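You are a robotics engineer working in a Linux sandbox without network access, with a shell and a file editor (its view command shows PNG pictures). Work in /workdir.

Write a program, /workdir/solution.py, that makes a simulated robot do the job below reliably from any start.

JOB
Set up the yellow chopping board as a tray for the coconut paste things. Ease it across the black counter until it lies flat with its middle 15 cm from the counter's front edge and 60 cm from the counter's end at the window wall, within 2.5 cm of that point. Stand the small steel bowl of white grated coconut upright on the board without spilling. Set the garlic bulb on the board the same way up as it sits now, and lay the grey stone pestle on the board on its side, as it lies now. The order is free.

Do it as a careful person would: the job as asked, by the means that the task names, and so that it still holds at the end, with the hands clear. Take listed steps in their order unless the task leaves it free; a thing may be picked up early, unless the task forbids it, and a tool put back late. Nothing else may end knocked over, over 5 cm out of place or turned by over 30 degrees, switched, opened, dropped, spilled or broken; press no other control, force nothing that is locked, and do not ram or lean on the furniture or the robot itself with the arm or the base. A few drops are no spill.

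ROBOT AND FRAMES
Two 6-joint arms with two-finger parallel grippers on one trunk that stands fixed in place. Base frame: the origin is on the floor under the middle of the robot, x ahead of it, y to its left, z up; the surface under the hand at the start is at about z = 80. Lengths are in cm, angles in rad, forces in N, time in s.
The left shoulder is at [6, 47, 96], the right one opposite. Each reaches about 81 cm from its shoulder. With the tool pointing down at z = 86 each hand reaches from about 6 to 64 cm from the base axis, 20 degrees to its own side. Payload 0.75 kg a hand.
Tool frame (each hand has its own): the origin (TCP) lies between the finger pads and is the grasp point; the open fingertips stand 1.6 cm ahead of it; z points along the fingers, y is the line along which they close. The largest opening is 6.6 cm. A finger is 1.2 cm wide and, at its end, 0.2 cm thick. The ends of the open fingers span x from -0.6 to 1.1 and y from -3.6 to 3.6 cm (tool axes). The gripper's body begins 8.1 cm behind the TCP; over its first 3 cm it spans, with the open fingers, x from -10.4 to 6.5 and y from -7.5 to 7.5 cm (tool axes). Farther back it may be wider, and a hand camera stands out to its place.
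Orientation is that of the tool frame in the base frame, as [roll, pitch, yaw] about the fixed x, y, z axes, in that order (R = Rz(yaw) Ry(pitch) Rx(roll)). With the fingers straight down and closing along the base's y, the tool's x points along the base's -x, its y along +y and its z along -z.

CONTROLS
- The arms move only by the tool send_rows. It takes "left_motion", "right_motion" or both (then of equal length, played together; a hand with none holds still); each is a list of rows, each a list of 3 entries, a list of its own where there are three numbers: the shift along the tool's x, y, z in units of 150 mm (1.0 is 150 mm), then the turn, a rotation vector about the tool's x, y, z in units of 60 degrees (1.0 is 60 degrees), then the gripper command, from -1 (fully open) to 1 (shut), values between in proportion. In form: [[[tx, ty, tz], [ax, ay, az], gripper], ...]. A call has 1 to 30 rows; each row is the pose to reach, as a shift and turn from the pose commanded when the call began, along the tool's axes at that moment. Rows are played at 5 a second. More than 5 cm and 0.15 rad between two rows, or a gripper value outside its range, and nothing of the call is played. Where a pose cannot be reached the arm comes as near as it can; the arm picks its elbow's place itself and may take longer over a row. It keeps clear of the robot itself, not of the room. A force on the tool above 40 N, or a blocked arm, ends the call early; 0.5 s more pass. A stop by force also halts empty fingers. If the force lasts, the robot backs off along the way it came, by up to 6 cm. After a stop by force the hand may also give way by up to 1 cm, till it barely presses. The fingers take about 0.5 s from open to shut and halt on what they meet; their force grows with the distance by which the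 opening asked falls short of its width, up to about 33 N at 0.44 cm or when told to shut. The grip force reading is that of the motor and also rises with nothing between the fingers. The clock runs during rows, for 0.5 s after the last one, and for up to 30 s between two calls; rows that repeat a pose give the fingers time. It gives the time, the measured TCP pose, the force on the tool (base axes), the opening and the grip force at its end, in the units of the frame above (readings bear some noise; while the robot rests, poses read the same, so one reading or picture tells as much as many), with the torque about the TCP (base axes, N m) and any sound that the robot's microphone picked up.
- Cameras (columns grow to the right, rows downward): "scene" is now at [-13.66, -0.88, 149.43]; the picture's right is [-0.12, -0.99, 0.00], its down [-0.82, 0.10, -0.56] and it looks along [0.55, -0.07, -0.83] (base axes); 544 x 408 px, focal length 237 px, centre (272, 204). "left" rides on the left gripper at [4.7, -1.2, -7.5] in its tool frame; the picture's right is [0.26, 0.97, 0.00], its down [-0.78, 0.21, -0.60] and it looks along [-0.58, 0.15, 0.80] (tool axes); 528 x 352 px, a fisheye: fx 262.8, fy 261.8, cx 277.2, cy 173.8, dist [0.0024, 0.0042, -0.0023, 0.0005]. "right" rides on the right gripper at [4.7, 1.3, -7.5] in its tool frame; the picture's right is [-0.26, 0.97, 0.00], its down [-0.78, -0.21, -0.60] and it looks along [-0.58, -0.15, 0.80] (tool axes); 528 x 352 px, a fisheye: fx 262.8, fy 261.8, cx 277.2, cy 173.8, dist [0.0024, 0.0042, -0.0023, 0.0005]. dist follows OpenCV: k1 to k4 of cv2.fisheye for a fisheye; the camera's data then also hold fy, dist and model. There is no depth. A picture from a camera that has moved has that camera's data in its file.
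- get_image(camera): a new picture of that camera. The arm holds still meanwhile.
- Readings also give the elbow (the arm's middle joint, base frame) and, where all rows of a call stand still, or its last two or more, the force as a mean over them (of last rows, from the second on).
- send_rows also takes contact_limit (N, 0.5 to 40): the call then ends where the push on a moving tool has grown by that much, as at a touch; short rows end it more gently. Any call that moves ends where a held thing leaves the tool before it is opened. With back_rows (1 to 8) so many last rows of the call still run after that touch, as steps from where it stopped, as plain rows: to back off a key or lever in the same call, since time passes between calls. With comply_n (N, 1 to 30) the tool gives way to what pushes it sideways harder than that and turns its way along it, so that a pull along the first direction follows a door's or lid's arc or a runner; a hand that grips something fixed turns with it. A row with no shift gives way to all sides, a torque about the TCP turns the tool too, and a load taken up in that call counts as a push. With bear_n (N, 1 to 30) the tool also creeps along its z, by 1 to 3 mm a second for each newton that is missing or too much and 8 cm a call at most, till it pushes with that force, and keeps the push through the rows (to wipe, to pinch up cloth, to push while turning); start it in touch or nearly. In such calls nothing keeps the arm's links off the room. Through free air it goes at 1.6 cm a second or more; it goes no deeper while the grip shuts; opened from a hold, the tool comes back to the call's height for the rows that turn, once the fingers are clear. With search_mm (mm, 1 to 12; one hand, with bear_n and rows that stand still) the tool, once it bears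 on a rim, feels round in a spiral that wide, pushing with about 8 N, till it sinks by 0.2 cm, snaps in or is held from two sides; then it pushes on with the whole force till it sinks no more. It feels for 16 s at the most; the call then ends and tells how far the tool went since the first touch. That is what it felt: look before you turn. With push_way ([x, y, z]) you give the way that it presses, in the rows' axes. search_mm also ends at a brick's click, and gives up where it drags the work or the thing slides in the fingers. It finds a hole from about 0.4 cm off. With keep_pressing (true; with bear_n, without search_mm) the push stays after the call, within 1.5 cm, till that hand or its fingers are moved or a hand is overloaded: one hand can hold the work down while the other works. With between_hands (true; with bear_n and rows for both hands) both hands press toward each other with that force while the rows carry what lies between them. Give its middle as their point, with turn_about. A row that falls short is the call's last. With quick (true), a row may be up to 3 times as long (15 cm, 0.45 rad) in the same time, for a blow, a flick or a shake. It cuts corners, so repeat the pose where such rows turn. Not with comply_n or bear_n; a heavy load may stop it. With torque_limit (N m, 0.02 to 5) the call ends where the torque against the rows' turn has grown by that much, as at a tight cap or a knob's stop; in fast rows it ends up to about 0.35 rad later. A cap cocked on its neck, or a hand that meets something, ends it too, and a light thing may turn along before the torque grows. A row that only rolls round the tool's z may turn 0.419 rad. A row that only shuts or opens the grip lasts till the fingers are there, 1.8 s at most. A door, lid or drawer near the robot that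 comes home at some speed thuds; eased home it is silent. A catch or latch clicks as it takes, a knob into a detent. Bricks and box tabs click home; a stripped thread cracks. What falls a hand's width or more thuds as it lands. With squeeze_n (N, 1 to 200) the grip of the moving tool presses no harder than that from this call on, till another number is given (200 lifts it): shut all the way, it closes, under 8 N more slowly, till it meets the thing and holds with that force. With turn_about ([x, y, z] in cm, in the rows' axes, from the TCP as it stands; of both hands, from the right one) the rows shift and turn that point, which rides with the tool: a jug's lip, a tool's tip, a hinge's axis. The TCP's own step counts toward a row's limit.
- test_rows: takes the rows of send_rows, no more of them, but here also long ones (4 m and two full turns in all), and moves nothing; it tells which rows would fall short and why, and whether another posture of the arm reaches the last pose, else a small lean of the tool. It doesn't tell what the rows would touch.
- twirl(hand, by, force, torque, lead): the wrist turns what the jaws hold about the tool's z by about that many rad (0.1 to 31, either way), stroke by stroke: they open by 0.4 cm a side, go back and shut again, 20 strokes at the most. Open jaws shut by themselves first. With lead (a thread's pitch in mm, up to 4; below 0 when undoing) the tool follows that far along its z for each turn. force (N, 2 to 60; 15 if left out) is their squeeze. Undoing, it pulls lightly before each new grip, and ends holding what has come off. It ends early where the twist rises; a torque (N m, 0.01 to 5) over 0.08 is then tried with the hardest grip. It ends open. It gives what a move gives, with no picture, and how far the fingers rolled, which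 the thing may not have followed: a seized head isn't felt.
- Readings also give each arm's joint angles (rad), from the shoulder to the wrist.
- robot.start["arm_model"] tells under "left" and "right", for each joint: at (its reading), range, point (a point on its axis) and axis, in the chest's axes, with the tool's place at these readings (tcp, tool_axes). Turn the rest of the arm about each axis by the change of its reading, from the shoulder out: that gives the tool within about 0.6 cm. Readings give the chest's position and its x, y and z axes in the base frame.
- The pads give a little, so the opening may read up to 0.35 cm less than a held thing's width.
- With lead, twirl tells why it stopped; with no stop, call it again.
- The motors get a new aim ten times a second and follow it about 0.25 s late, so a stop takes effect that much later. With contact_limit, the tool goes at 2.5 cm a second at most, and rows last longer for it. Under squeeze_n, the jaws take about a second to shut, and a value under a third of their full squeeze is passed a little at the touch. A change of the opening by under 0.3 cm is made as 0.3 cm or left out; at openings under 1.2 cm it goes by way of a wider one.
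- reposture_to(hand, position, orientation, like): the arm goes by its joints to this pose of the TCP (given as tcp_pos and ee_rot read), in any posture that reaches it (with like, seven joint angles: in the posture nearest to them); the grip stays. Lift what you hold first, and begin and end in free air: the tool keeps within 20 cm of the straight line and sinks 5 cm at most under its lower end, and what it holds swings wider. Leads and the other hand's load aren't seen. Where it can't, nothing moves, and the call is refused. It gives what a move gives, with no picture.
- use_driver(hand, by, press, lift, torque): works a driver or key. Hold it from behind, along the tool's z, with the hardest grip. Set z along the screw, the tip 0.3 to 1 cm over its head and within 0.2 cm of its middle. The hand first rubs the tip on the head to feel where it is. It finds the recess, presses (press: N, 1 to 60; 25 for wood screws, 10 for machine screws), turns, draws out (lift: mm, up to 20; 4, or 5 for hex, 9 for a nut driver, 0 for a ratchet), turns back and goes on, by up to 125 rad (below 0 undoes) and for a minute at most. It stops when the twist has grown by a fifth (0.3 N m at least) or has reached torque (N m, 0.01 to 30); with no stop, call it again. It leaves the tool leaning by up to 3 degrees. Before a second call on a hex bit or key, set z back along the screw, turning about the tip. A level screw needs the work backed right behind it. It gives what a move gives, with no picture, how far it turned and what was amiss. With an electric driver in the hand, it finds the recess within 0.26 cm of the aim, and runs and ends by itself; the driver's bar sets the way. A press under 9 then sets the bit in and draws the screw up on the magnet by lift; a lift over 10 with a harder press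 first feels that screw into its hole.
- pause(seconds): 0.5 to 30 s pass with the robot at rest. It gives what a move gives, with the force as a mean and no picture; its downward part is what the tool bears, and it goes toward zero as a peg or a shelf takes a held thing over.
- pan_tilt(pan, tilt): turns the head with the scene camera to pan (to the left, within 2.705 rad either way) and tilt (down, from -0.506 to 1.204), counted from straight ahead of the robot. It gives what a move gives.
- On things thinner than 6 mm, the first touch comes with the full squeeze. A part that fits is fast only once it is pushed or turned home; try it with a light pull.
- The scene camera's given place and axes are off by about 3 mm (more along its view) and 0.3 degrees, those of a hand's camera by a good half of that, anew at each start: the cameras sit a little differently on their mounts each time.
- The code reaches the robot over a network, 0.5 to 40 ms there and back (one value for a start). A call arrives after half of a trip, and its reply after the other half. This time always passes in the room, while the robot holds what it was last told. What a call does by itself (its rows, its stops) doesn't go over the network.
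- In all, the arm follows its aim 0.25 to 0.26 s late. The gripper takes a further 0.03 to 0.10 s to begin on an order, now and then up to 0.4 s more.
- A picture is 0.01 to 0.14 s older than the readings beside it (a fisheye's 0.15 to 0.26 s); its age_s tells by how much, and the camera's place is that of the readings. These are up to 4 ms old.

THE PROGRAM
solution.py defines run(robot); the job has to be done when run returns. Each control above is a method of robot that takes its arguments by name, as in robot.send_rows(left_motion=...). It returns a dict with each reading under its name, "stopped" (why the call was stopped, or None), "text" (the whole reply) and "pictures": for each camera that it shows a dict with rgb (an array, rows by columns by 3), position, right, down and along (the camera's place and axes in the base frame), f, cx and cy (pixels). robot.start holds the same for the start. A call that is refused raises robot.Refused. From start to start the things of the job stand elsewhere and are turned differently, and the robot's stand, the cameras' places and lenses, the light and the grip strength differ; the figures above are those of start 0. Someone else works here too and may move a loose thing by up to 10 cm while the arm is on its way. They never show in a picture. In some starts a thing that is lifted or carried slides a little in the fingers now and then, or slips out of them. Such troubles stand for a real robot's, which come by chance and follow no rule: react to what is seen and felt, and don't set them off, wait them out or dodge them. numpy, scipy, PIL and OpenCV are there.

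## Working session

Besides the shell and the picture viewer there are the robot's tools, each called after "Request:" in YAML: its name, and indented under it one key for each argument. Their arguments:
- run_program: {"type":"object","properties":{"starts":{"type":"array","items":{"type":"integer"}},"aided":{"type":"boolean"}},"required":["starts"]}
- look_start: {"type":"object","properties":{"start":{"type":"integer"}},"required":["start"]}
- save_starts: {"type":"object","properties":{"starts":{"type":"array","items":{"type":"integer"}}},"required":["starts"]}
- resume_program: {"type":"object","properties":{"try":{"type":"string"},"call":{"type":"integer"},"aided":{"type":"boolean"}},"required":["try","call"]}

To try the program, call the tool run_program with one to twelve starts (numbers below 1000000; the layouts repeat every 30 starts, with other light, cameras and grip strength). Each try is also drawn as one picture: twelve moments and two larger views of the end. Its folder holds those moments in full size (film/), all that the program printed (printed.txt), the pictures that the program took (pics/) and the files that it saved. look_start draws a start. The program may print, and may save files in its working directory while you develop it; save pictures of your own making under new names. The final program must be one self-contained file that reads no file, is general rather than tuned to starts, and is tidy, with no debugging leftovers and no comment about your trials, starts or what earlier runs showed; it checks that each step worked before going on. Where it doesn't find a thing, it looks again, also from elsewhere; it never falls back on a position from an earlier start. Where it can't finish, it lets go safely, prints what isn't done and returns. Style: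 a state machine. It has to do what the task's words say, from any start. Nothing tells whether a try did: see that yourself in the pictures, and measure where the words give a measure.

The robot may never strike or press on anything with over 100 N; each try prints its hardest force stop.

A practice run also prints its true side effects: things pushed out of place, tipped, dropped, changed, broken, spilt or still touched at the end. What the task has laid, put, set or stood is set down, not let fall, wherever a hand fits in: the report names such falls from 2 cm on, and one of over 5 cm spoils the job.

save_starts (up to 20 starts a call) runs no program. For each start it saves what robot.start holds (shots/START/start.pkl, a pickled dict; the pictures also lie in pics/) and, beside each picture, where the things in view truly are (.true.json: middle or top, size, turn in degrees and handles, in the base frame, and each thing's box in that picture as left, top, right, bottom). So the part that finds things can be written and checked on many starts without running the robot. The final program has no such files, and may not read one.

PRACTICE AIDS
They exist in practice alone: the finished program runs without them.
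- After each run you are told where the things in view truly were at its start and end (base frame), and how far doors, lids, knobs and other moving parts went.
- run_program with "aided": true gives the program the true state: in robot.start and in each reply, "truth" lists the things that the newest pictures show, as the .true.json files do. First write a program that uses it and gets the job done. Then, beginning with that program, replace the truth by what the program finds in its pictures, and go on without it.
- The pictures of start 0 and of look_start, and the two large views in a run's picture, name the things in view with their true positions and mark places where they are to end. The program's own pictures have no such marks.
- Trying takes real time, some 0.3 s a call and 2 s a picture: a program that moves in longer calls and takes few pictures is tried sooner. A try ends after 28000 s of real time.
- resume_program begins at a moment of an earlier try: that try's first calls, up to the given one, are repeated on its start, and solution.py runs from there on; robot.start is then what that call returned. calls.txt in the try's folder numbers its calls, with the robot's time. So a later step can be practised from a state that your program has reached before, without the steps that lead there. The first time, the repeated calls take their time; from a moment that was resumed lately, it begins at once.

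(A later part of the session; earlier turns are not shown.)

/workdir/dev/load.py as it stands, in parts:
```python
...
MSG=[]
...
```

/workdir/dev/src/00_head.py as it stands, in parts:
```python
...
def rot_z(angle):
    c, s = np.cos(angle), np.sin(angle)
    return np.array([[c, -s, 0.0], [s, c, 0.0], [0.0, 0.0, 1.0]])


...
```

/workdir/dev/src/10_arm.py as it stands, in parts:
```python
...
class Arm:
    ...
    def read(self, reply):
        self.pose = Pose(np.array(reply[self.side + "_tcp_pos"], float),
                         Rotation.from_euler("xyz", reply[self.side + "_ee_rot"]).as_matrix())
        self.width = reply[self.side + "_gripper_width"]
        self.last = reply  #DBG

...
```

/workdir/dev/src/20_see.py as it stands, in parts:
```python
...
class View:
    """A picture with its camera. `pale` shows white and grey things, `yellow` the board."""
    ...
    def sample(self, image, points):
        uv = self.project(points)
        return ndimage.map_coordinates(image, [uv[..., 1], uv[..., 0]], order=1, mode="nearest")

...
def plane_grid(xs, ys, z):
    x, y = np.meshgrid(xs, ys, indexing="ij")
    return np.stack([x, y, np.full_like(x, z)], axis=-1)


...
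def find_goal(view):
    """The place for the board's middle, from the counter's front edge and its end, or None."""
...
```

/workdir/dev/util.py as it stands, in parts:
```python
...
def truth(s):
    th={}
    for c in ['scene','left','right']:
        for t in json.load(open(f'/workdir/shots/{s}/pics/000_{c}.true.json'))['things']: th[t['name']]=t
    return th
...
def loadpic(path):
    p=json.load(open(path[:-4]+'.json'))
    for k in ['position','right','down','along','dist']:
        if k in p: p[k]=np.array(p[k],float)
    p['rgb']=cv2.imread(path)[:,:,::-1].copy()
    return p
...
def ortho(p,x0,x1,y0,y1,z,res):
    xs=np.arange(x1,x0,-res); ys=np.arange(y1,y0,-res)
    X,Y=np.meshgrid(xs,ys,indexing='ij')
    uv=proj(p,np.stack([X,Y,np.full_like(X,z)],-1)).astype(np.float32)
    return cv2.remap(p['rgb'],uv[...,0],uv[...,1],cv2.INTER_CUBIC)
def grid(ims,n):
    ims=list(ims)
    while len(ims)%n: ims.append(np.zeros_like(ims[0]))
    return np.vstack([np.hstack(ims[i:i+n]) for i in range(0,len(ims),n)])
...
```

Request:
run_program:
  starts: [132,133,134,135,136,137,138,139,102,104,106,108]

```text
start 132: the program ran to its end; ended at 141 s after 91 calls; force stops 0; side effects: none; picture: runs/025_start132/film.png
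truly, at the start (base frame, cm): yellow chopping board middle [30.3, 6.0, 80.4], turned 0.0 degrees; counter front strip top [33.0, 40.0, 80.0], turned -90.0 degrees; coconut bowl middle [32.0, -29.5, 82.1], turned 141.0 degrees; garlic bulb middle [50.9, -5.6, 82.1], turned -119.0 degrees; pestle middle [33.6, 30.3, 81.9], turned 25.0 degrees; right burner knob middle [60.7, 20.6, 86.8], turned to 0.0 degrees (shut 0.0, open 180.0); serving spoon middle [50.0, 30.0, 81.1], turned 86.0 degrees; green plastic basin middle [66.5, -7.5, 85.6], turned -90.0 degrees; potato middle [68.7, -4.5, 82.5], turned -70.0 degrees; black cooking pot middle [77.4, 19.3, 100.2], turned -20.0 degrees; steel pot lid middle [77.4, 19.3, 107.4], turned -90.0 degrees; trivet middle [31.0, -49.0, 80.9], turned -90.0 degrees
truly, at the end (base frame, cm): yellow chopping board middle [35.1, -5.6, 80.4], turned 0.0 degrees; counter front strip top [33.0, 40.0, 80.0], turned -90.0 degrees; coconut bowl middle [33.7, -13.0, 83.0], turned 163.0 degrees; garlic bulb middle [41.4, -5.0, 83.0], turned -111.0 degrees; pestle middle [36.0, 2.7, 82.8], turned -1.0 degrees; trivet middle [31.0, -49.0, 80.9], turned -90.0 degrees; serving spoon middle [50.0, 30.0, 81.1], turned 86.0 degrees; blender speed dial middle [60.7, -46.0, 88.5], turned to 0.0 degrees (shut 0.0, open 120.0); left burner knob middle [60.7, 55.0, 86.8], turned to 0.0 degrees (shut 0.0, open 180.0); blender cord middle [59.6, -58.7, 82.4]; small steel bowl middle [67.1, 43.4, 93.3], turned -90.0 degrees; wooden spatula middle [67.4, 53.9, 99.5], turned 39.0 degrees; blender jug middle [70.0, -48.5, 105.3], turned -90.0 degrees; blender lid middle [70.0, -46.0, 116.2], turned -90.0 degrees; blender middle [70.0, -46.0, 87.5],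 turned -90.0 degrees; red frying pan middle [69.9, 59.6, 97.8], turned 155.0 degrees
truly, parts that move: right burner knob turns from 0 (shut) to 180 (open) degrees: 0 at the start, 0 to 0 on the way, 0 at the end; left burner knob turns from 0 (shut) to 180 (open) degrees: 0 at the start, 0 to 0 on the way, 0 at the end; blender speed dial turns from 0 (shut) to 120 (open) degrees: 0 at the start, 0 to 0 on the way, 0 at the end
The tray is set.

start 133: the program ran to its end; ended at 147 s after 91 calls; force stops 0; side effects: none; picture: runs/025_start133/film.png
truly, at the start (base frame, cm): yellow chopping board middle [39.3, 1.4, 80.4], turned 0.0 degrees; counter front strip top [38.0, 35.0, 80.0], turned -90.0 degrees; coconut bowl middle [55.9, -39.4, 82.1], turned 53.0 degrees; garlic bulb middle [58.9, 4.8, 82.1], turned -140.0 degrees; pestle middle [32.1, 27.4, 81.9], turned 118.0 degrees; right burner knob middle [65.7, 15.6, 86.8], turned to 0.0 degrees (shut 0.0, open 180.0); serving spoon middle [57.0, 25.0, 81.1], turned 86.0 degrees; trivet middle [38.0, -54.0, 80.9], turned -90.0 degrees; green plastic basin middle [73.5, -12.5, 85.6], turned -90.0 degrees; blender speed dial middle [65.7, -51.0, 88.5], turned to 0.0 degrees (shut 0.0, open 120.0); potato middle [75.7, -9.5, 82.5], turned -70.0 degrees
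truly, at the end (base frame, cm): yellow chopping board middle [39.3, -9.9, 80.4], turned 1.0 degrees; counter front strip top [38.0, 35.0, 80.0], turned -90.0 degrees; coconut bowl middle [38.3, -16.8, 83.0], turned 87.0 degrees; garlic bulb middle [44.9, -6.3, 83.0], turned -155.0 degrees; pestle middle [40.0, 1.5, 82.8], turned -178.0 degrees; trivet middle [38.0, -54.0, 80.9], turned -90.0 degrees; blender speed dial middle [65.7, -51.0, 88.5], turned to 0.0 degrees (shut 0.0, open 120.0); serving spoon middle [57.0, 25.0, 81.1], turned 86.0 degrees; left burner knob middle [65.7, 50.0, 86.8], turned to 0.0 degrees (shut 0.0, open 180.0); grocery cupboard drawer middle [54.3, -45.0, 67.8], slid to 0.0 (shut 0.0, open 59.5); wooden spatula middle [72.4, 48.9, 99.5], turned 39.0 degrees; blender cord middle [64.6, -63.7, 82.4]; small steel bowl middle [72.1, 38.4, 93.3], turned -90.0 degrees; blender jug middle [75.0, -53.5, 105.3], turned -90.0 degrees
truly, parts that move: right burner knob turns from 0 (shut) to 180 (open) degrees: 0 at the start, 0 to 0 on the way, 0 at the end; blender speed dial turns from 0 (shut) to 120 (open) degrees: 0 at the start, 0 to 0 on the way, 0 at the end; left burner knob turns from 0 (shut) to 180 (open) degrees: 0 at the start, 0 to 0 on the way, 0 at the end; grocery cupboard drawer slides from 0 (shut) to 595 (open) mm: 0 at the start, 0 to 0 on the way, 0 at the end; right vessel cupboard door turns from 0 (shut) to 108 (open) degrees: 0 at the start, 0 to 0 on the way, 0 at the end
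The tray is set.

start 134: the program ran to its end; ended at 147 s after 91 calls; force stops 0; side effects: none; picture: runs/025_start134/film.png
truly, at the start (base frame, cm): yellow chopping board middle [37.3, 0.9, 80.4], turned 0.0 degrees; counter front strip top [38.0, 40.0, 80.0], turned -90.0 degrees; coconut bowl middle [54.1, -33.9, 82.1], turned 156.0 degrees; garlic bulb middle [54.1, 1.5, 82.1], turned -159.0 degrees; pestle middle [44.5, 36.3, 81.9], turned -112.0 degrees; serving spoon middle [54.2, 30.0, 81.1], turned 86.0 degrees; right burner knob middle [65.7, 20.6, 86.8], turned to 0.0 degrees (shut 0.0, open 180.0); trivet middle [35.2, -49.0, 80.9], turned -90.0 degrees
truly, at the end (base frame, cm): yellow chopping board middle [39.4, -5.1, 80.4], turned 0.0 degrees; counter front strip top [38.0, 40.0, 80.0], turned -90.0 degrees; coconut bowl middle [37.8, -13.7, 83.0], turned -173.0 degrees; garlic bulb middle [45.0, -6.7, 83.0], turned -151.0 degrees; pestle middle [39.7, 3.1, 82.8], turned 178.0 degrees; trivet middle [35.2, -49.0, 80.9], turned -90.0 degrees; blender plug middle [55.0, -63.8, 96.0], turned -180.0 degrees; serving spoon middle [54.2, 30.0, 81.1], turned 86.0 degrees; blender speed dial middle [65.7, -46.0, 88.5], turned to 0.0 degrees (shut 0.0, open 120.0); left burner knob middle [65.7, 55.0, 86.8], turned to 0.0 degrees (shut 0.0, open 180.0); blender cord middle [64.6, -58.7, 82.4]; grocery cupboard drawer middle [54.3, -40.0, 67.8], slid to 0.0 (shut 0.0, open 59.5); small steel bowl middle [72.1, 43.4, 93.3], turned -90.0 degrees; wooden spatula middle [72.4, 53.9, 99.5], turned 39.0 degrees; blender jug middle [75.0, -48.5, 105.3], turned -90.0 degrees
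truly, parts that move: right burner knob turns from 0 (shut) to 180 (open) degrees: 0 at the start, 0 to 0 on the way, 0 at the end; left burner knob turns from 0 (shut) to 180 (open) degrees: 0 at the start, 0 to 0 on the way, 0 at the end; blender speed dial turns from 0 (shut) to 120 (open) degrees: 0 at the start, 0 to 0 on the way, 0 at the end; grocery cupboard drawer slides from 0 (shut) to 595 (open) mm: 0 at the start, 0 to 0 on the way, 0 at the end
The tray is set.

start 135: the program ran to its end; ended at 136 s after 89 calls; force stops 0; side effects: none; picture: runs/025_start135/film.png
truly, at the start (base frame, cm): yellow chopping board middle [33.6, 4.9, 80.4], turned 0.0 degrees; counter front strip top [38.0, 40.0, 80.0], turned -90.0 degrees; coconut bowl middle [35.3, -29.3, 82.1], turned -118.0 degrees; garlic bulb middle [49.2, 5.1, 82.1], turned -129.0 degrees; pestle middle [41.6, 31.2, 81.9], turned -157.0 degrees; right burner knob middle [65.7, 20.6, 86.8], turned to 0.0 degrees (shut 0.0, open 180.0); serving spoon middle [54.7, 30.0, 81.1], turned 86.0 degrees; trivet middle [35.7, -49.0, 80.9], turned -90.0 degrees; green plastic basin middle [71.2, -7.5, 85.6], turned -90.0 degrees; potato middle [73.4, -4.5, 82.5], turned -70.0 degrees
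truly, at the end (base frame, cm): yellow chopping board middle [39.5, -5.5, 80.4], turned -3.0 degrees; counter front strip top [38.0, 40.0, 80.0], turned -90.0 degrees; coconut bowl middle [38.0, -13.3, 83.0], turned -98.0 degrees; garlic bulb middle [46.1, -5.0, 83.0], turned -142.0 degrees; pestle middle [41.4, 3.9, 82.8], turned 178.0 degrees; trivet middle [35.7, -49.0, 80.9], turned -90.0 degrees; blender plug middle [55.0, -63.8, 96.0], turned 180.0 degrees; serving spoon middle [54.7, 30.0, 81.1], turned 86.0 degrees; blender speed dial middle [65.7, -46.0, 88.5], turned to 0.0 degrees (shut 0.0, open 120.0); left burner knob middle [65.7, 55.0, 86.8], turned to 0.0 degrees (shut 0.0, open 180.0); blender cord middle [64.6, -58.7, 82.4]; grocery cupboard drawer middle [54.3, -40.0, 67.8], slid to 0.0 (shut 0.0, open 59.5); small steel bowl middle [72.1, 43.4, 93.3], turned -90.0 degrees; wooden spatula middle [72.4, 53.9, 99.5], turned 39.0 degrees; blender jug middle [75.0, -48.5, 105.3], turned -90.0 degrees
truly, parts that move: right burner knob turns from 0 (shut) to 180 (open) degrees: 0 at the start, 0 to 0 on the way, 0 at the end; left burner knob turns from 0 (shut) to 180 (open) degrees: 0 at the start, 0 to 0 on the way, 0 at the end; grocery cupboard drawer slides from 0 (shut) to 595 (open) mm: 0 at the start, 0 to 0 on the way, 0 at the end; blender speed dial turns from 0 (shut) to 120 (open) degrees: 0 at the start, 0 to 0 on the way, 0 at the end
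The tray is set.

start 136: the program ran to its end; ended at 143 s after 90 calls; force stops 0; side effects: none; picture: runs/025_start136/film.png
truly, at the start (base frame, cm): yellow chopping board middle [38.2, 0.2, 80.4], turned 0.0 degrees; counter front strip top [38.0, 35.0, 80.0], turned -90.0 degrees; coconut bowl middle [34.3, -34.2, 82.1], turned -38.0 degrees; garlic bulb middle [56.3, 5.4, 82.1], turned -165.0 degrees; pestle middle [31.9, 28.2, 81.9], turned -43.0 degrees; serving spoon middle [53.8, 25.0, 81.1], turned 86.0 degrees; right burner knob middle [65.7, 15.6, 86.8], turned to 0.0 degrees (shut 0.0, open 180.0); green plastic basin middle [70.3, -12.5, 85.6], turned -90.0 degrees; trivet middle [34.8, -54.0, 80.9], turned -90.0 degrees
truly, at the end (base frame, cm): yellow chopping board middle [43.2, -10.0, 80.4], turned 0.0 degrees; counter front strip top [38.0, 35.0, 80.0], turned -90.0 degrees; coconut bowl middle [40.7, -16.6, 83.0], turned -15.0 degrees; garlic bulb middle [49.3, -10.4, 83.0], turned -152.0 degrees; pestle middle [41.6, -0.8, 82.8], turned -18.0 degrees; trivet middle [34.8, -54.0, 80.9], turned -90.0 degrees; blender plug middle [55.0, -68.8, 96.0], turned 180.0 degrees; serving spoon middle [53.8, 25.0, 81.1], turned 86.0 degrees; blender speed dial middle [65.7, -51.0, 88.5], turned to 0.0 degrees (shut 0.0, open 120.0); left burner knob middle [65.7, 50.0, 86.8], turned to 0.0 degrees (shut 0.0, open 180.0); grocery cupboard drawer middle [54.3, -45.0, 67.8], slid to 0.0 (shut 0.0, open 59.5); wooden spatula middle [72.4, 48.9, 99.5], turned 39.0 degrees; blender cord middle [64.6, -63.7, 82.4]; small steel bowl middle [72.1, 38.4, 93.3], turned -90.0 degrees; blender jug middle [75.0, -53.5, 105.3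], turned -90.0 degrees
truly, parts that move: right burner knob turns from 0 (shut) to 180 (open) degrees: 0 at the start, 0 to 0 on the way, 0 at the end; left burner knob turns from 0 (shut) to 180 (open) degrees: 0 at the start, 0 to 0 on the way, 0 at the end; blender speed dial turns from 0 (shut) to 120 (open) degrees: 0 at the start, 0 to 0 on the way, 0 at the end; grocery cupboard drawer slides from 0 (shut) to 595 (open) mm: 0 at the start, 0 to 0 on the way, 0 at the end; right vessel cupboard door turns from 0 (shut) to 108 (open) degrees: 0 at the start, 0 to 0 on the way, 0 at the end
The tray is set.

start 137: the program ran to its end; ended at 149 s after 93 calls; force stops 0; side effects: none; picture: runs/025_start137/film.png
truly, at the start (base frame, cm): yellow chopping board middle [33.1, 11.2, 80.4], turned 0.0 degrees; counter front strip top [38.0, 40.0, 80.0], turned -90.0 degrees; coconut bowl middle [49.4, -34.3, 82.1], turned -1.0 degrees; garlic bulb middle [51.0, -7.2, 82.1], turned 163.0 degrees; pestle middle [30.7, 34.9, 81.9], turned 150.0 degrees; serving spoon middle [52.4, 30.0, 81.1], turned 86.0 degrees; right burner knob middle [65.7, 20.6, 86.8], turned to 0.0 degrees (shut 0.0, open 180.0); trivet middle [33.4, -49.0, 80.9], turned -90.0 degrees; green plastic basin middle [68.9, -7.5, 85.6], turned -90.0 degrees
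truly, at the end (base frame, cm): yellow chopping board middle [39.4, -5.5, 80.4], turned 0.0 degrees; counter front strip top [38.0, 40.0, 80.0], turned -90.0 degrees; coconut bowl middle [38.7, -13.3, 83.0], turned 31.0 degrees; garlic bulb middle [46.0, -4.8, 83.0], turned 165.0 degrees; pestle middle [40.9, 4.7, 82.8], turned -176.0 degrees; trivet middle [33.4, -49.0, 80.9], turned -90.0 degrees; blender plug middle [55.0, -63.8, 96.0], turned -180.0 degrees; serving spoon middle [52.4, 30.0, 81.1], turned 86.0 degrees; blender speed dial middle [65.7, -46.0, 88.5], turned to 0.0 degrees (shut 0.0, open 120.0); left burner knob middle [65.7, 55.0, 86.8], turned to 0.0 degrees (shut 0.0, open 180.0); blender cord middle [64.6, -58.7, 82.4]; grocery cupboard drawer middle [54.3, -40.0, 67.8], slid to 0.0 (shut 0.0, open 59.5); small steel bowl middle [72.1, 43.4, 93.3], turned -90.0 degrees; wooden spatula middle [72.4, 53.9, 99.5], turned 39.0 degrees; blender jug middle [75.0, -48.5, 105.3], turned -90.0 degrees
truly, parts that move: right burner knob turns from 0 (shut) to 180 (open) degrees: 0 at the start, 0 to 0 on the way, 0 at the end; left burner knob turns from 0 (shut) to 180 (open) degrees: 0 at the start, 0 to 0 on the way, 0 at the end; blender speed dial turns from 0 (shut) to 120 (open) degrees: 0 at the start, 0 to 0 on the way, 0 at the end; grocery cupboard drawer slides from 0 (shut) to 595 (open) mm: 0 at the start, 0 to 0 on the way, 0 at the end; right vessel cupboard door turns from 0 (shut) to 108 (open) degrees: 0 at the start, 0 to 0 on the way, 0 at the end
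The tray is set.

start 138: the program ran to its end; ended at 147 s after 93 calls; force stops 0; side effects: none; picture: runs/025_start138/film.png
truly, at the start (base frame, cm): yellow chopping board middle [39.8, 2.9, 80.4], turned 0.0 degrees; counter front strip top [43.0, 40.0, 80.0], turned -90.0 degrees; coconut bowl middle [58.8, -29.9, 82.1], turned 115.0 degrees; garlic bulb middle [57.2, -5.4, 82.1], turned -9.0 degrees; pestle middle [46.1, 30.5, 81.9], turned 113.0 degrees; serving spoon middle [57.8, 30.0, 81.1], turned 86.0 degrees; right burner knob middle [70.7, 20.6, 86.8], turned to 0.0 degrees (shut 0.0, open 180.0)
truly, at the end (base frame, cm): yellow chopping board middle [44.6, -5.5, 80.4], turned 0.0 degrees; counter front strip top [43.0, 40.0, 80.0], turned -90.0 degrees; coconut bowl middle [44.1, -12.2, 83.0], turned 140.0 degrees; garlic bulb middle [50.8, -3.2, 83.0], turned -13.0 degrees; pestle middle [45.5, 2.8, 82.8], turned -180.0 degrees; trivet middle [38.8, -49.0, 80.9], turned -90.0 degrees; blender plug middle [60.0, -63.8, 96.0], turned 180.0 degrees; serving spoon middle [57.8, 30.0, 81.1], turned 86.0 degrees; blender speed dial middle [70.7, -46.0, 88.5], turned to 0.0 degrees (shut 0.0, open 120.0); left burner knob middle [70.7, 55.0, 86.8], turned to 0.0 degrees (shut 0.0, open 180.0); blender cord middle [69.6, -58.7, 82.4]; grocery cupboard drawer middle [59.3, -40.0, 67.8], slid to 0.0 (shut 0.0, open 59.5)
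truly, parts that move: right burner knob turns from 0 (shut) to 180 (open) degrees: 0 at the start, 0 to 0 on the way, 0 at the end; blender speed dial turns from 0 (shut) to 120 (open) degrees: 0 at the start, 0 to 0 on the way, 0 at the end; grocery cupboard drawer slides from 0 (shut) to 595 (open) mm: 0 at the start, 0 to 0 on the way, 0 at the end; left burner knob turns from 0 (shut) to 180 (open) degrees: 0 at the start, 0 to 0 on the way, 0 at the end
The tray is set.

start 139: the program ran to its end; ended at 143 s after 92 calls; force stops 0; side effects: none; picture: runs/025_start139/film.png
truly, at the start (base frame, cm): yellow chopping board middle [37.3, 1.9, 80.4], turned 0.0 degrees; counter front strip top [38.0, 40.0, 80.0], turned -90.0 degrees; coconut bowl middle [50.2, -31.7, 82.1], turned 173.0 degrees; garlic bulb middle [60.0, 10.2, 82.1], turned 23.0 degrees; pestle middle [30.4, 22.9, 81.9], turned 12.0 degrees; serving spoon middle [53.8, 30.0, 81.1], turned 86.0 degrees; right burner knob middle [65.7, 20.6, 86.8], turned to 0.0 degrees (shut 0.0, open 180.0); trivet middle [34.8, -49.0, 80.9], turned -90.0 degrees; green plastic basin middle [70.3, -7.5, 85.6], turned -90.0 degrees
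truly, at the end (base frame, cm): yellow chopping board middle [39.6, -5.5, 80.4], turned -2.0 degrees; counter front strip top [38.0, 40.0, 80.0], turned -90.0 degrees; coconut bowl middle [38.3, -13.4, 83.0], turned -150.0 degrees; garlic bulb middle [46.7, -5.0, 83.0], turned 23.0 degrees; pestle middle [40.7, 3.5, 82.8], turned -5.0 degrees; trivet middle [34.8, -49.0, 80.9], turned -90.0 degrees; blender plug middle [55.0, -63.8, 96.0], turned 180.0 degrees; serving spoon middle [53.8, 30.0, 81.1], turned 86.0 degrees; blender speed dial middle [65.7, -46.0, 88.5], turned to 0.0 degrees (shut 0.0, open 120.0); left burner knob middle [65.7, 55.0, 86.8], turned to 0.0 degrees (shut 0.0, open 180.0); blender cord middle [64.6, -58.7, 82.4]; grocery cupboard drawer middle [54.3, -40.0, 67.8], slid to 0.0 (shut 0.0, open 59.5); small steel bowl middle [72.1, 43.4, 93.3], turned -90.0 degrees; wooden spatula middle [72.4, 53.9, 99.5], turned 39.0 degrees; blender jug middle [75.0, -48.5, 105.3], turned -90.0 degrees
truly, parts that move: right burner knob turns from 0 (shut) to 180 (open) degrees: 0 at the start, 0 to 0 on the way, 0 at the end; left burner knob turns from 0 (shut) to 180 (open) degrees: 0 at the start, 0 to 0 on the way, 0 at the end; grocery cupboard drawer slides from 0 (shut) to 595 (open) mm: 0 at the start, 0 to 0 on the way, 0 at the end; blender speed dial turns from 0 (shut) to 120 (open) degrees: 0 at the start, 0 to 0 on the way, 0 at the end
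The tray is set.

start 102: the program ran to its end; ended at 141 s after 90 calls; force stops 0; side effects: none; picture: runs/025_start102/film.png
truly, at the start (base frame, cm): yellow chopping board middle [30.3, 6.0, 80.4], turned 0.0 degrees; counter front strip top [33.0, 40.0, 80.0], turned -90.0 degrees; coconut bowl middle [32.0, -29.5, 82.1], turned 141.0 degrees; garlic bulb middle [50.9, -5.6, 82.1], turned -119.0 degrees; pestle middle [33.6, 30.3, 81.9], turned 25.0 degrees; right burner knob middle [60.7, 20.6, 86.8], turned to 0.0 degrees (shut 0.0, open 180.0); serving spoon middle [50.0, 30.0, 81.1], turned 86.0 degrees; trivet middle [31.0, -49.0, 80.9], turned -90.0 degrees; green plastic basin middle [66.5, -7.5, 85.6], turned -90.0 degrees; potato middle [68.7, -4.5, 82.5], turned -70.0 degrees; black cooking pot middle [77.4, 19.3, 100.2], turned -20.0 degrees
truly, at the end (base frame, cm): yellow chopping board middle [35.2, -4.9, 80.4], turned 0.0 degrees; counter front strip top [33.0, 40.0, 80.0], turned -90.0 degrees; coconut bowl middle [33.1, -11.8, 83.0], turned 164.0 degrees; garlic bulb middle [40.3, -2.5, 83.0], turned -127.0 degrees; pestle middle [35.2, 3.5, 82.8], turned -1.0 degrees; trivet middle [31.0, -49.0, 80.9], turned -90.0 degrees; serving spoon middle [50.0, 30.0, 81.1], turned 86.0 degrees; blender speed dial middle [60.7, -46.0, 88.5], turned to 0.0 degrees (shut 0.0, open 120.0); left burner knob middle [60.7, 55.0, 86.8], turned to 0.0 degrees (shut 0.0, open 180.0); blender cord middle [59.6, -58.7, 82.4]; small steel bowl middle [67.1, 43.4, 93.3], turned -90.0 degrees; wooden spatula middle [67.4, 53.9, 99.5], turned 39.0 degrees; blender jug middle [70.0, -48.5, 105.3], turned -90.0 degrees; blender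 lid middle [70.0, -46.0, 116.2], turned -90.0 degrees; blender middle [70.0, -46.0, 87.5], turned -90.0 degrees; red frying pan middle [69.9, 59.6, 97.8], turned 155.0 degrees
truly, parts that move: right burner knob turns from 0 (shut) to 180 (open) degrees: 0 at the start, 0 to 0 on the way, 0 at the end; left burner knob turns from 0 (shut) to 180 (open) degrees: 0 at the start, 0 to 0 on the way, 0 at the end; blender speed dial turns from 0 (shut) to 120 (open) degrees: 0 at the start, 0 to 0 on the way, 0 at the end
The tray is set.

start 104: the program ran to its end; ended at 142 s after 90 calls; force stops 0; side effects: none; picture: runs/025_start104/film.png
truly, at the start (base frame, cm): yellow chopping board middle [37.3, 0.9, 80.4], turned 0.0 degrees; counter front strip top [38.0, 40.0, 80.0], turned -90.0 degrees; coconut bowl middle [54.1, -33.9, 82.1], turned 156.0 degrees; garlic bulb middle [54.1, 1.5, 82.1], turned -159.0 degrees; pestle middle [44.5, 36.3, 81.9], turned -112.0 degrees; green plastic basin middle [70.7, -7.5, 85.6], turned -90.0 degrees; trivet middle [35.2, -49.0, 80.9], turned -90.0 degrees; potato middle [72.9, -4.5, 82.5], turned -70.0 degrees
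truly, at the end (base frame, cm): yellow chopping board middle [39.4, -4.8, 80.4], turned 0.0 degrees; counter front strip top [38.0, 40.0, 80.0], turned -90.0 degrees; coconut bowl middle [38.5, -12.8, 83.0], turned -170.0 degrees; garlic bulb middle [45.2, -5.8, 83.0], turned -151.0 degrees; pestle middle [40.5, 3.6, 82.8], turned 178.0 degrees; trivet middle [35.2, -49.0, 80.9], turned -90.0 degrees; blender plug middle [55.0, -63.8, 96.0], turned 180.0 degrees; serving spoon middle [54.2, 30.0, 81.1], turned 86.0 degrees; blender speed dial middle [65.7, -46.0, 88.5], turned to 0.0 degrees (shut 0.0, open 120.0); left burner knob middle [65.7, 55.0, 86.8], turned to 0.0 degrees (shut 0.0, open 180.0); blender cord middle [64.6, -58.7, 82.4]; grocery cupboard drawer middle [54.3, -40.0, 67.8], slid to 0.0 (shut 0.0, open 59.5); small steel bowl middle [72.1, 43.4, 93.3], turned -90.0 degrees; wooden spatula middle [72.4, 53.9, 99.5], turned 39.0 degrees; blender jug middle [75.0, -48.5, 105.3], turned -90.0 degrees
truly, parts that move: left burner knob turns from 0 (shut) to 180 (open) degrees: 0 at the start, 0 to 0 on the way, 0 at the end; grocery cupboard drawer slides from 0 (shut) to 595 (open) mm: 0 at the start, 0 to 0 on the way, 0 at the end; blender speed dial turns from 0 (shut) to 120 (open) degrees: 0 at the start, 0 to 0 on the way, 0 at the end; right burner knob turns from 0 (shut) to 180 (open) degrees: 0 at the start, 0 to 0 on the way, 0 at the end
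The tray is set.

start 106: the program ran to its end; ended at 145 s after 90 calls; force stops 0; side effects: none; picture: runs/025_start106/film.png
truly, at the start (base frame, cm): yellow chopping board middle [38.2, 0.2, 80.4], turned 0.0 degrees; counter front strip top [38.0, 35.0, 80.0], turned -90.0 degrees; coconut bowl middle [34.3, -34.2, 82.1], turned -38.0 degrees; garlic bulb middle [56.3, 5.4, 82.1], turned -165.0 degrees; pestle middle [31.9, 28.2, 81.9], turned -43.0 degrees; serving spoon middle [53.8, 25.0, 81.1], turned 86.0 degrees; right burner knob middle [65.7, 15.6, 86.8], turned to 0.0 degrees (shut 0.0, open 180.0); small steel bowl middle [72.1, 38.4, 93.3], turned -90.0 degrees; black cooking pot middle [82.4, 14.3, 100.2], turned -20.0 degrees; left burner knob middle [65.7, 50.0, 86.8], turned to 0.0 degrees (shut 0.0, open 180.0); brass burner cap middle [82.6, 16.0, 93.3], turned -90.0 degrees; steel pot lid middle [82.4, 14.3, 107.4], turned -90.0 degrees; pan support middle [82.6, 16.0, 93.2], turned -90.0 degrees; trivet middle [34.8, -54.0, 80.9], turned -90.0 degrees; green plastic basin middle [70.3, -12.5, 85.6], turned -90.0 degrees
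truly, at the end (base frame, cm): yellow chopping board middle [39.2, -10.2, 80.4], turned 0.0 degrees; counter front strip top [38.0, 35.0, 80.0], turned -90.0 degrees; coconut bowl middle [36.8, -16.9, 83.0], turned -12.0 degrees; garlic bulb middle [44.3, -9.6, 83.0], turned -161.0 degrees; pestle middle [39.3, -0.4, 82.8], turned -19.0 degrees; trivet middle [34.8, -54.0, 80.9], turned -90.0 degrees; blender plug middle [55.0, -68.8, 96.0], turned 180.0 degrees; serving spoon middle [53.8, 25.0, 81.1], turned 86.0 degrees; blender speed dial middle [65.7, -51.0, 88.5], turned to 0.0 degrees (shut 0.0, open 120.0); left burner knob middle [65.7, 50.0, 86.8], turned to 0.0 degrees (shut 0.0, open 180.0); grocery cupboard drawer middle [54.3, -45.0, 67.8], slid to 0.0 (shut 0.0, open 59.5); wooden spatula middle [72.4, 48.9, 99.5], turned 39.0 degrees; blender cord middle [64.6, -63.7, 82.4]; small steel bowl middle [72.1, 38.4, 93.3], turned -90.0 degrees; blender jug middle [75.0, -53.5, 105.3], turned -90.0 degrees
truly, parts that move: right burner knob turns from 0 (shut) to 180 (open) degrees: 0 at the start, 0 to 0 on the way, 0 at the end; left burner knob turns from 0 (shut) to 180 (open) degrees: 0 at the start, 0 to 0 on the way, 0 at the end; blender speed dial turns from 0 (shut) to 120 (open) degrees: 0 at the start, 0 to 0 on the way, 0 at the end; grocery cupboard drawer slides from 0 (shut) to 595 (open) mm: 0 at the start, 0 to 0 on the way, 0 at the end; right vessel cupboard door turns from 0 (shut) to 108 (open) degrees: 0 at the start, 0 to 0 on the way, 0 at the end
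The tray is set.

start 108: the program ran to its end; ended at 144 s after 89 calls; force stops 0; side effects: none; picture: runs/025_start108/film.png
truly, at the start (base frame, cm): yellow chopping board middle [39.8, 2.9, 80.4], turned 0.0 degrees; counter front strip top [43.0, 40.0, 80.0], turned -90.0 degrees; coconut bowl middle [58.8, -29.9, 82.1], turned 115.0 degrees; garlic bulb middle [57.2, -5.4, 82.1], turned -9.0 degrees; pestle middle [46.1, 30.5, 81.9], turned 113.0 degrees; trivet middle [38.8, -49.0, 80.9], turned -90.0 degrees; green plastic basin middle [74.3, -7.5, 85.6], turned -90.0 degrees; blender speed dial middle [70.7, -46.0, 88.5], turned to 0.0 degrees (shut 0.0, open 120.0); serving spoon middle [57.8, 30.0, 81.1], turned 86.0 degrees; grocery cupboard drawer middle [59.3, -40.0, 67.8], slid to 0.0 (shut 0.0, open 59.5); right burner knob middle [70.7, 20.6, 86.8], turned to 0.0 degrees (shut 0.0, open 180.0)
truly, at the end (base frame, cm): yellow chopping board middle [44.4, -4.6, 80.4], turned 0.0 degrees; counter front strip top [43.0, 40.0, 80.0], turned -90.0 degrees; coconut bowl middle [42.4, -12.0, 83.0], turned 143.0 degrees; garlic bulb middle [49.5, -2.5, 83.0], turned -12.0 degrees; pestle middle [44.5, 4.0, 82.8], turned 179.0 degrees; trivet middle [38.8, -49.0, 80.9], turned -90.0 degrees; blender plug middle [60.0, -63.8, 96.0], turned 180.0 degrees; serving spoon middle [57.8, 30.0, 81.1], turned 86.0 degrees; blender speed dial middle [70.7, -46.0, 88.5], turned to 0.0 degrees (shut 0.0, open 120.0); left burner knob middle [70.7, 55.0, 86.8], turned to 0.0 degrees (shut 0.0, open 180.0); blender cord middle [69.6, -58.7, 82.4]; grocery cupboard drawer middle [59.3, -40.0, 67.8], slid to 0.0 (shut 0.0, open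 59.5)
truly, parts that move: blender speed dial turns from 0 (shut) to 120 (open) degrees: 0 at the start, 0 to 0 on the way, 0 at the end; grocery cupboard drawer slides from 0 (shut) to 595 (open) mm: 0 at the start, 0 to 0 on the way, 0 at the end; right burner knob turns from 0 (shut) to 180 (open) degrees: 0 at the start, 0 to 0 on the way, 0 at the end; left burner knob turns from 0 (shut) to 180 (open) degrees: 0 at the start, 0 to 0 on the way, 0 at the end
The tray is set.
```

```bash
cd /workdir/dev; ls ../runs/025_start136/pics | head -20; cat load.py; cat t_goal.py; ls ../shots | tr '\n' ' '
```

```text
000_left.json
000_left.png
000_right.json
000_right.png
000_scene.json
000_scene.png
007_scene.json
007_scene.png
010_left.json
010_left.png
012_left.json
012_left.png
014_left.json
014_left.png
017_left.json
017_left.png
019_left.json
019_left.png
020_scene.json
020_scene.png
import sys,glob; sys.path.insert(0,'/workdir/dev')
from util import *
for f in sorted(glob.glob('/workdir/dev/src/[0-9]*.py')): exec(compile(open(f).read(),f,'exec'))
MSG=[]
def debug(*a): MSG.append(' '.join(str(np.round(x,2)) if isinstance(x,(float,np.floating)) else str(x) for x in a))
def draw(pic,things,sc=1.5,fingers=None,gamma=.7):
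    v=View(pic,fingers); im=cv2.resize(pic['rgb'][:,:,::-1],None,fx=sc,fy=sc,interpolation=cv2.INTER_CUBIC)
    im=np.clip(255*(im/255.)**gamma,0,255).astype(np.uint8)
    for t in things:
        if t is None: continue
        P,_=t.outline(v.eye)
        for (u,w),ok in zip(v.project(P),v.shows(P)): cv2.circle(im,(int((u+.5)*sc),int((w+.5)*sc)),1,(0,0,255) if ok else (255,100,0),-1)
    return im
def true_things(th):
    out={}
    for K,n in ((Garlic,'garlic bulb'),(Pestle,'pestle'),(Bowl,'coconut bowl')):
        if n not in th: continue
        t=th[n]; out[K]=K.resting(t['centre'],t['foot_top_z'][0] if t['tilt']<2 else t['centre'][2]-t['size'][2]/2,np.radians(t['yaw']))
    t=th['yellow chopping board']; out[Board]=Board(t['centre'],direction(np.radians(t['yaw'])))
    return out
exec(open('/workdir/dev/load.py').read())
import pickle
pics=[(s,start(s)['pictures']['scene']) for s in range(20)]
for d in sorted(glob.glob('/workdir/runs/01*')+glob.glob('/workdir/runs/008*')):
    pics.append((int(d.split('start')[-1]),pickle.load(open(d+'/log.pkl','rb'))[0]['pic']))
for gamma in (1,1.6,2.2):
    E=[]
    for s,p in pics:
        th=truth(s%30); v=View(p); g=find_goal(v); tg=np.array(th['counter front strip']['top'])+[2,-45,0]
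        area=(np.arange(tg[0]-19,tg[0]+27,.3),np.arange(tg[1]-56,tg[1]+62,.3)); b=find_board(v,area); be=(b.centre-th['yellow chopping board']['centre'])[:2]
        step=.1; ys=np.arange(-95,-35,step); yaw=np.radians(float(MSG[-1].split()[3])) if MSG[-1].startswith('edges') else 0
        front=(rot_z(-yaw)@g)[0]-15
        strip=v.sample(255*(v.grey/255)**gamma,plane_grid(front+np.arange(2,18,.5),ys,80)@rot_z(yaw).T)
        rise=-np.median(ndimage.gaussian_filter1d(strip,3.0,axis=1,order=1),axis=0)/step
        g2=rot_z(yaw)@[front+15,ys[np.argmax(rise)]+60,0]
        E.append(np.r_[(g2-tg)[:2]-be,np.degrees(yaw),np.degrees(b.yaw)])
    E=np.array(E); print(gamma,'mean',E.mean(0),'sd',E.std(0),'max',np.abs(E).max(0)); print(E[:,1].round(1))
0 1 10 11 12 13 14 15 16 17 18 19 2 3 4 5 6 7 8 9 
```

```bash
cd /workdir/dev; cat util.py; cat > t_goal2.py <<'EOF'
exec(open('/workdir/dev/load.py').read())
import json
def first_scene(d):
    f=sorted(glob.glob(d+'/pics/*_scene.png'))[1]
    p=json.load(open(f[:-4]+'.json')); p['rgb']=cv2.imread(f)[:,:,::-1].copy(); return p
p=first_scene('/workdir/runs/025_start136'); print({k:v for k,v in p.items() if k!='rgb'})
v=View(p); print(find_goal(v),MSG[-1])
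step=.1; xs,ys=np.arange(10,48,step),np.arange(-50,45,1.)
image=np.log(v.grey+10)
strip=v.sample(image,plane_grid(xs,ys,80.))
fall=np.median(ndimage.gaussian_filter1d(strip,3.0,axis=0,order=1),axis=1)/step
print(np.c_[xs,fall,np.median(np.exp(strip)-10,axis=1)][100:230:3].round(2))
im=np.clip(255*(p['rgb'][:,:,::-1]/255.)**.6,0,255).astype(np.uint8)
cv2.imwrite('a.png',cv2.resize(im,None,fx=2.5,fy=2.5,interpolation=cv2.INTER_CUBIC))
EOF
python t_goal2.py
```

```text
import json,pickle,numpy as np,cv2
def truth(s):
    th={}
    for c in ['scene','left','right']:
        for t in json.load(open(f'/workdir/shots/{s}/pics/000_{c}.true.json'))['things']: th[t['name']]=t
    return th
def start(s): return pickle.load(open(f'/workdir/shots/{s}/start.pkl','rb'))
def loadpic(path):
    p=json.load(open(path[:-4]+'.json'))
    for k in ['position','right','down','along','dist']:
        if k in p: p[k]=np.array(p[k],float)
    p['rgb']=cv2.imread(path)[:,:,::-1].copy()
    return p
def proj(p,P):
    d=np.asarray(P,float)-p['position']
    x,y,z=d@p['right'],d@p['down'],d@p['along']
    if p.get('model')=='fisheye':
        r=np.hypot(x,y)+1e-9; th=np.arctan2(r,z); k=p['dist']
        td=th*(1+k[0]*th**2+k[1]*th**4+k[2]*th**6+k[3]*th**8)
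        return np.stack([p['cx']+p['f']*td*x/r,p['cy']+p['fy']*td*y/r],-1)
    return np.stack([p['cx']+p['f']*x/z,p['cy']+p['f']*y/z],-1)
def ortho(p,x0,x1,y0,y1,z,res):
    xs=np.arange(x1,x0,-res); ys=np.arange(y1,y0,-res)
    X,Y=np.meshgrid(xs,ys,indexing='ij')
    uv=proj(p,np.stack([X,Y,np.full_like(X,z)],-1)).astype(np.float32)
    return cv2.remap(p['rgb'],uv[...,0],uv[...,1],cv2.INTER_CUBIC)
def grid(ims,n):
    ims=list(ims)
    while len(ims)%n: ims.append(np.zeros_like(ims[0]))
    return np.vstack([np.hstack(ims[i:i+n]) for i in range(0,len(ims),n)])
def scatter(x,y,c=None,title='',W=400,H=280):
    im=np.full((H,W,3),255,np.uint8); x=np.asarray(x,float); y=np.asarray(y,float)
    x0,x1,y0,y1=x.min(),x.max(),y.min(),y.max()
    c=np.arange(len(x)) if c is None else np.asarray(c,float)
    col=cv2.applyColorMap((255*(c-c.min())/(np.ptp(c)+1e-9)).astype(np.uint8)[:,None],cv2.COLORMAP_JET)[:,0]
    X=lambda v:int(40+(W-50)*(v-x0)/(x1-x0+1e-9)); Y=lambda v:int(H-20-(H-40)*(v-y0)/(y1-y0+1e-9))
    for v in np.linspace(x0,x1,5): cv2.line(im,(X(v),20),(X(v),H-20),(225,)*3); cv2.putText(im,'%.3g'%v,(X(v)-18,H-5),0,.38,(0,0,0))
    for v in np.linspace(y0,y1,5): cv2.line(im,(40,Y(v)),(W-10,Y(v)),(225,)*3); cv2.putText(im,'%.3g'%v,(0,Y(v)+4),0,.38,(0,0,0))
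    for a,b,k in zip(x,y,col): cv2.circle(im,(X(a),Y(b)),2,tuple(map(int,k)),-1)
    cv2.putText(im,title,(50,13),0,.45,(0,0,0)); return im
{'position': [-12.92, -0.77, 150.39], 'right': [-0.0987, -0.9951, 0.0], 'down': [-0.748, 0.0742, -0.6596], 'along': [0.6563, -0.0651, -0.7516], 'f': 267.6, 'cx': 272.0, 'cy': 204.0, 'age_s': 0.037}
[42.62 -9.57 80.9 ] edges 27.7 -68.8 -0.5 0.14 0.02 106.21
[[20.   -0.09 48.1 ]
 [20.3  -0.16 44.72]
 [20.6  -0.18 39.82]
 [20.9  -0.1  37.15]
 [21.2  -0.05 35.66]
 [21.5  -0.04 35.39]
 [21.8  -0.02 35.93]
 [22.1  -0.02 36.28]
 [22.4  -0.02 34.82]
 [22.7  -0.06 34.63]
 [23.   -0.17 32.82]
 [23.3  -0.21 28.65]
 [23.6  -0.12 26.51]
 [23.9   0.16 25.45]
 [24.2   0.6  27.7 ]
 [24.5   0.7  44.76]
 [24.8   0.27 54.59]
 [25.1  -0.07 48.73]
 [25.4  -0.08 47.12]
 [25.7  -0.02 48.11]
 [26.   -0.03 46.6 ]
 [26.3  -0.07 45.13]
 [26.6  -0.04 43.15]
 [26.9   0.09 43.06]
 [27.2   0.1  47.55]
 [27.5   0.11 59.34]
 [27.8   0.1  58.94]
 [28.1   0.08 57.34]
 [28.4  -0.03 57.47]
 [28.7  -0.04 58.25]
 [29.   -0.02 56.65]
 [29.3  -0.01 56.67]
 [29.6  -0.01 55.73]
 [29.9  -0.01 56.88]
 [30.2  -0.01 56.93]
 [30.5   0.01 58.42]
 [30.8   0.   57.99]
 [31.1  -0.   60.64]
 [31.4  -0.01 58.55]
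 [31.7  -0.   61.75]
 [32.    0.   61.2 ]
 [32.3   0.   63.88]
 [32.6  -0.   64.8 ]
 [32.9   0.   66.3 ]]
```

View /workdir/dev/a.png

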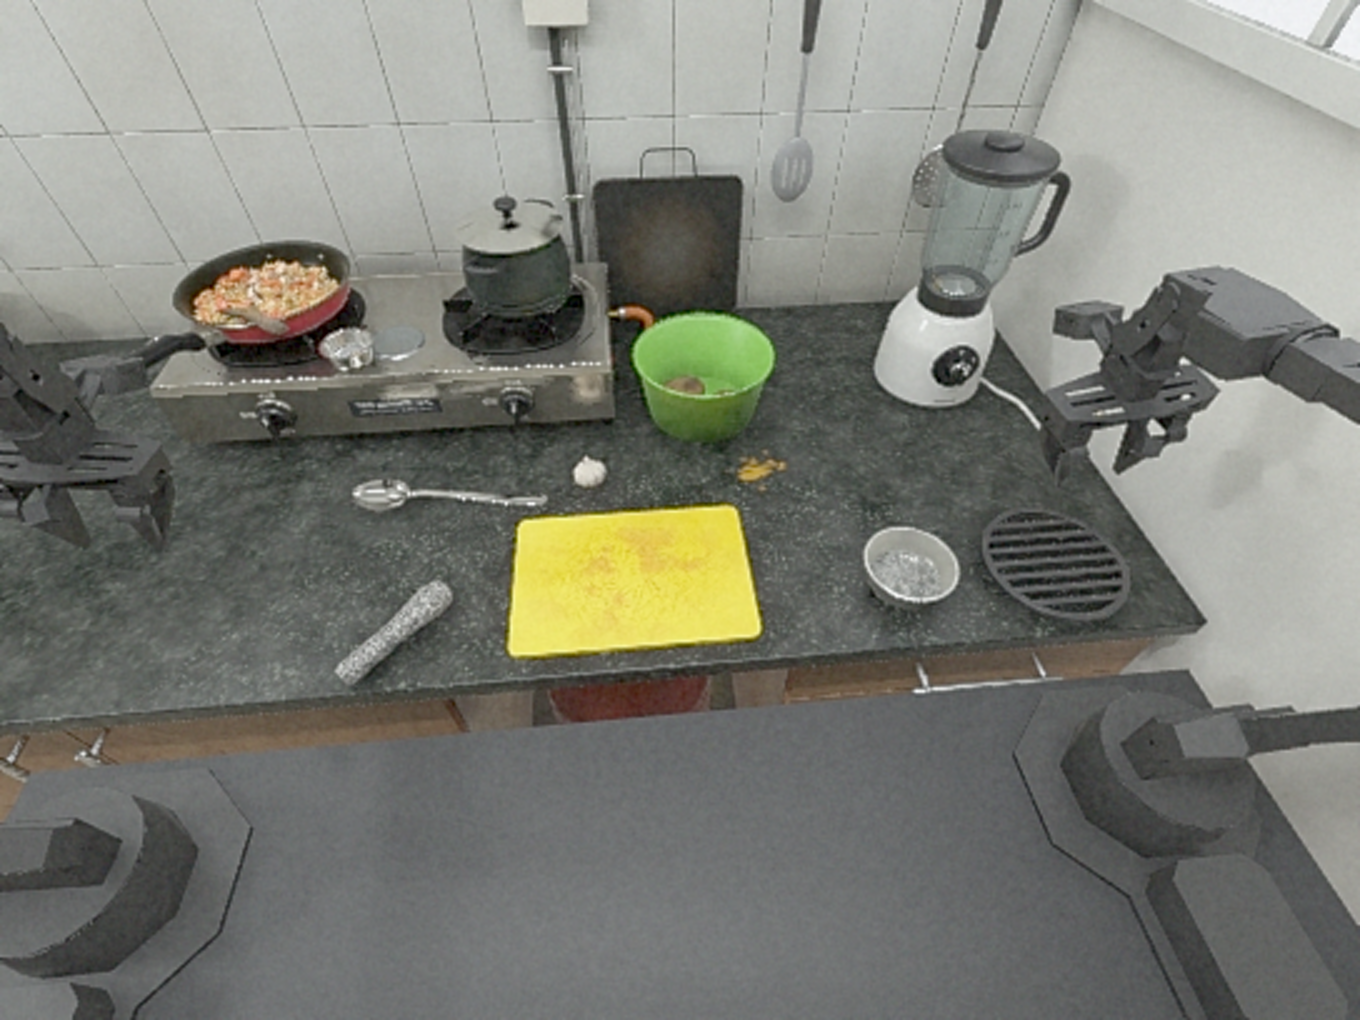

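```bash
cd /workdir/dev; cat > goalset.py <<'EOF'
exec(open('/workdir/dev/load.py').read())
import os
def scene_pics(first_only=False):
    out=[]
    for s in range(20): out.append((f'shot{s}',s,f'/workdir/shots/{s}/pics/000_scene.png'))
    for d in sorted(glob.glob('/workdir/runs/0*')):
        s=int(d.split('start')[-1])
        if s%30>=20: continue
        fs=sorted(glob.glob(d+'/pics/*_scene.png'))
        for f in (fs[1:2] if first_only else fs[1:]): out.append((d.split('/')[-1],s,f))
    return out
def true_goal(s): return np.array(truth(s%30)['counter front strip']['top'])+[2,-45,0]
EOF
cat > t_goal3.py <<'EOF'
exec(open('/workdir/dev/goalset.py').read())
P=scene_pics(True); print(len(P),len(scene_pics()))
step=.1; xs,ys=np.arange(10,48,step),np.arange(-50,45,1.)
rows=[]
for name,s,f in P[20:]:
    v=View(loadpic(f)); image=np.log(v.grey+10); tf=true_goal(s)[0]-15
    def grads(yaw): return ndimage.gaussian_filter1d(v.sample(image,plane_grid(xs,ys,80.)@rot_z(yaw).T),3.0,axis=0,order=1)/step
    yaw=max(np.radians(np.arange(-8,8.1,.5)),key=lambda a:np.sum(np.median(grads(a),axis=1)**2))
    G=grads(yaw); r=[]
    for q in (50,35,25,15):
        fall=np.percentile(G,q,axis=1); d=xs-tf
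        r+=[fall[abs(d)<1.2].max(),fall[(d>1.5)&(d<15)].max(),fall[d<-1.5].max()]
    rows.append(r+[tf,np.degrees(yaw)])
R=np.array(rows); np.set_printoptions(precision=2,suppress=True,linewidth=200)
for i,q in enumerate((50,35,25,15)):
    print(q,'true',np.percentile(R[:,3*i],[0,2,10,50,100]),'behind',np.percentile(R[:,3*i+1],[50,90,98,100]),'before',np.percentile(R[:,3*i+2],[50,90,98,100]),'ratio before/true',np.percentile(R[:,3*i+2]/R[:,3*i],[50,90,100]),'behind/true',np.percentile(R[:,3*i+1]/R[:,3*i],[50,90,100]))
print(np.unique(R[:,-2],return_counts=True),np.unique(R[:,-1].round(1),return_counts=True))
i=np.argsort(R[:,0])[:8]; print([P[20+k][0] for k in i]); print(R[i])
EOF
python t_goal3.py
```

```text
114 1428
50 true [0.44 0.51 0.55 0.72 1.34] behind [0.02 0.07 0.11 0.14] before [0.02 0.05 0.16 0.52] ratio before/true [0.03 0.08 0.62] behind/true [0.03 0.1  0.19]
35 true [0.01 0.01 0.03 0.52 1.14] behind [-0.    0.01  0.02  0.02] before [-0.    0.01  0.02  0.08] ratio before/true [-0.    0.05  0.88] behind/true [-0.01  0.02  0.27]
25 true [-0.    0.    0.    0.34  0.84] behind [-0.02 -0.01 -0.01 -0.01] before [-0. -0. -0.  0.] ratio before/true [-0.01 -0.    1.28] behind/true [-0.05 -0.02 14.96]
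15 true [-0.01 -0.01 -0.01  0.2   0.69] behind [-0.06 -0.03 -0.03 -0.02] before [-0. -0. -0. -0.] ratio before/true [-0.01  1.3   9.66] behind/true [ -0.09  14.55 146.33]
(array([20., 25., 30.]), array([ 4, 63, 27])) (array([-0.5,  0. ,  0.5,  1. ]), array([19, 56, 14,  5]))
['024_start128', '011_start8', '010_start17', '013_start63', '012_start33', '023_start67', '024_start125', '025_start137']
[[ 0.44  0.01  0.05  0.11 -0.01  0.02  0.01 -0.03  0.    0.   -0.06 -0.   25.    0.  ]
 [ 0.51  0.02  0.03  0.31 -0.01  0.    0.01 -0.02 -0.    0.   -0.06 -0.   25.    0.  ]
 [ 0.51  0.02  0.03  0.04 -0.   -0.    0.01 -0.03 -0.01 -0.01 -0.07 -0.01 25.    0.  ]
 [ 0.52  0.02  0.03  0.01  0.    0.01  0.   -0.02 -0.   -0.   -0.04 -0.   30.    0.  ]
 [ 0.53  0.02  0.03  0.01  0.   -0.    0.   -0.01 -0.   -0.   -0.03 -0.   30.    0.  ]
 [ 0.54  0.03  0.03  0.01 -0.01 -0.   -0.   -0.03 -0.   -0.01 -0.06 -0.   25.    0.  ]
 [ 0.54  0.01  0.03  0.01 -0.01 -0.    0.   -0.02 -0.   -0.01 -0.06 -0.   25.    0.  ]
 [ 0.55  0.02  0.05  0.02 -0.    0.    0.   -0.02 -0.   -0.   -0.03 -0.   25.   -0.5 ]]
```

```bash
cd /workdir/dev; cat > t_goal4.py <<'EOF'
exec(open('/workdir/dev/goalset.py').read())
P={n:(s,f) for n,s,f in scene_pics(True)}
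ims=[]
for n in ['024_start128','013_start63','012_start33','025_start132','025_start136','024_start125']:
    s,f=P[n]; p=loadpic(f); v=View(p)
    o=ortho(p,8,48,-80,60,80.,0.125); o=np.clip(255*(o[:,:,::-1]/255.)**.55,0,255).astype(np.uint8)
    o=cv2.resize(o,None,fx=1,fy=.6); cv2.putText(o,n+' f%.0f'%p['f'],(5,15),0,.5,(0,0,255)); ims.append(o)
cv2.imwrite('a.png',grid(ims,1))
EOF
python t_goal4.py
```

```text
(no output)
```

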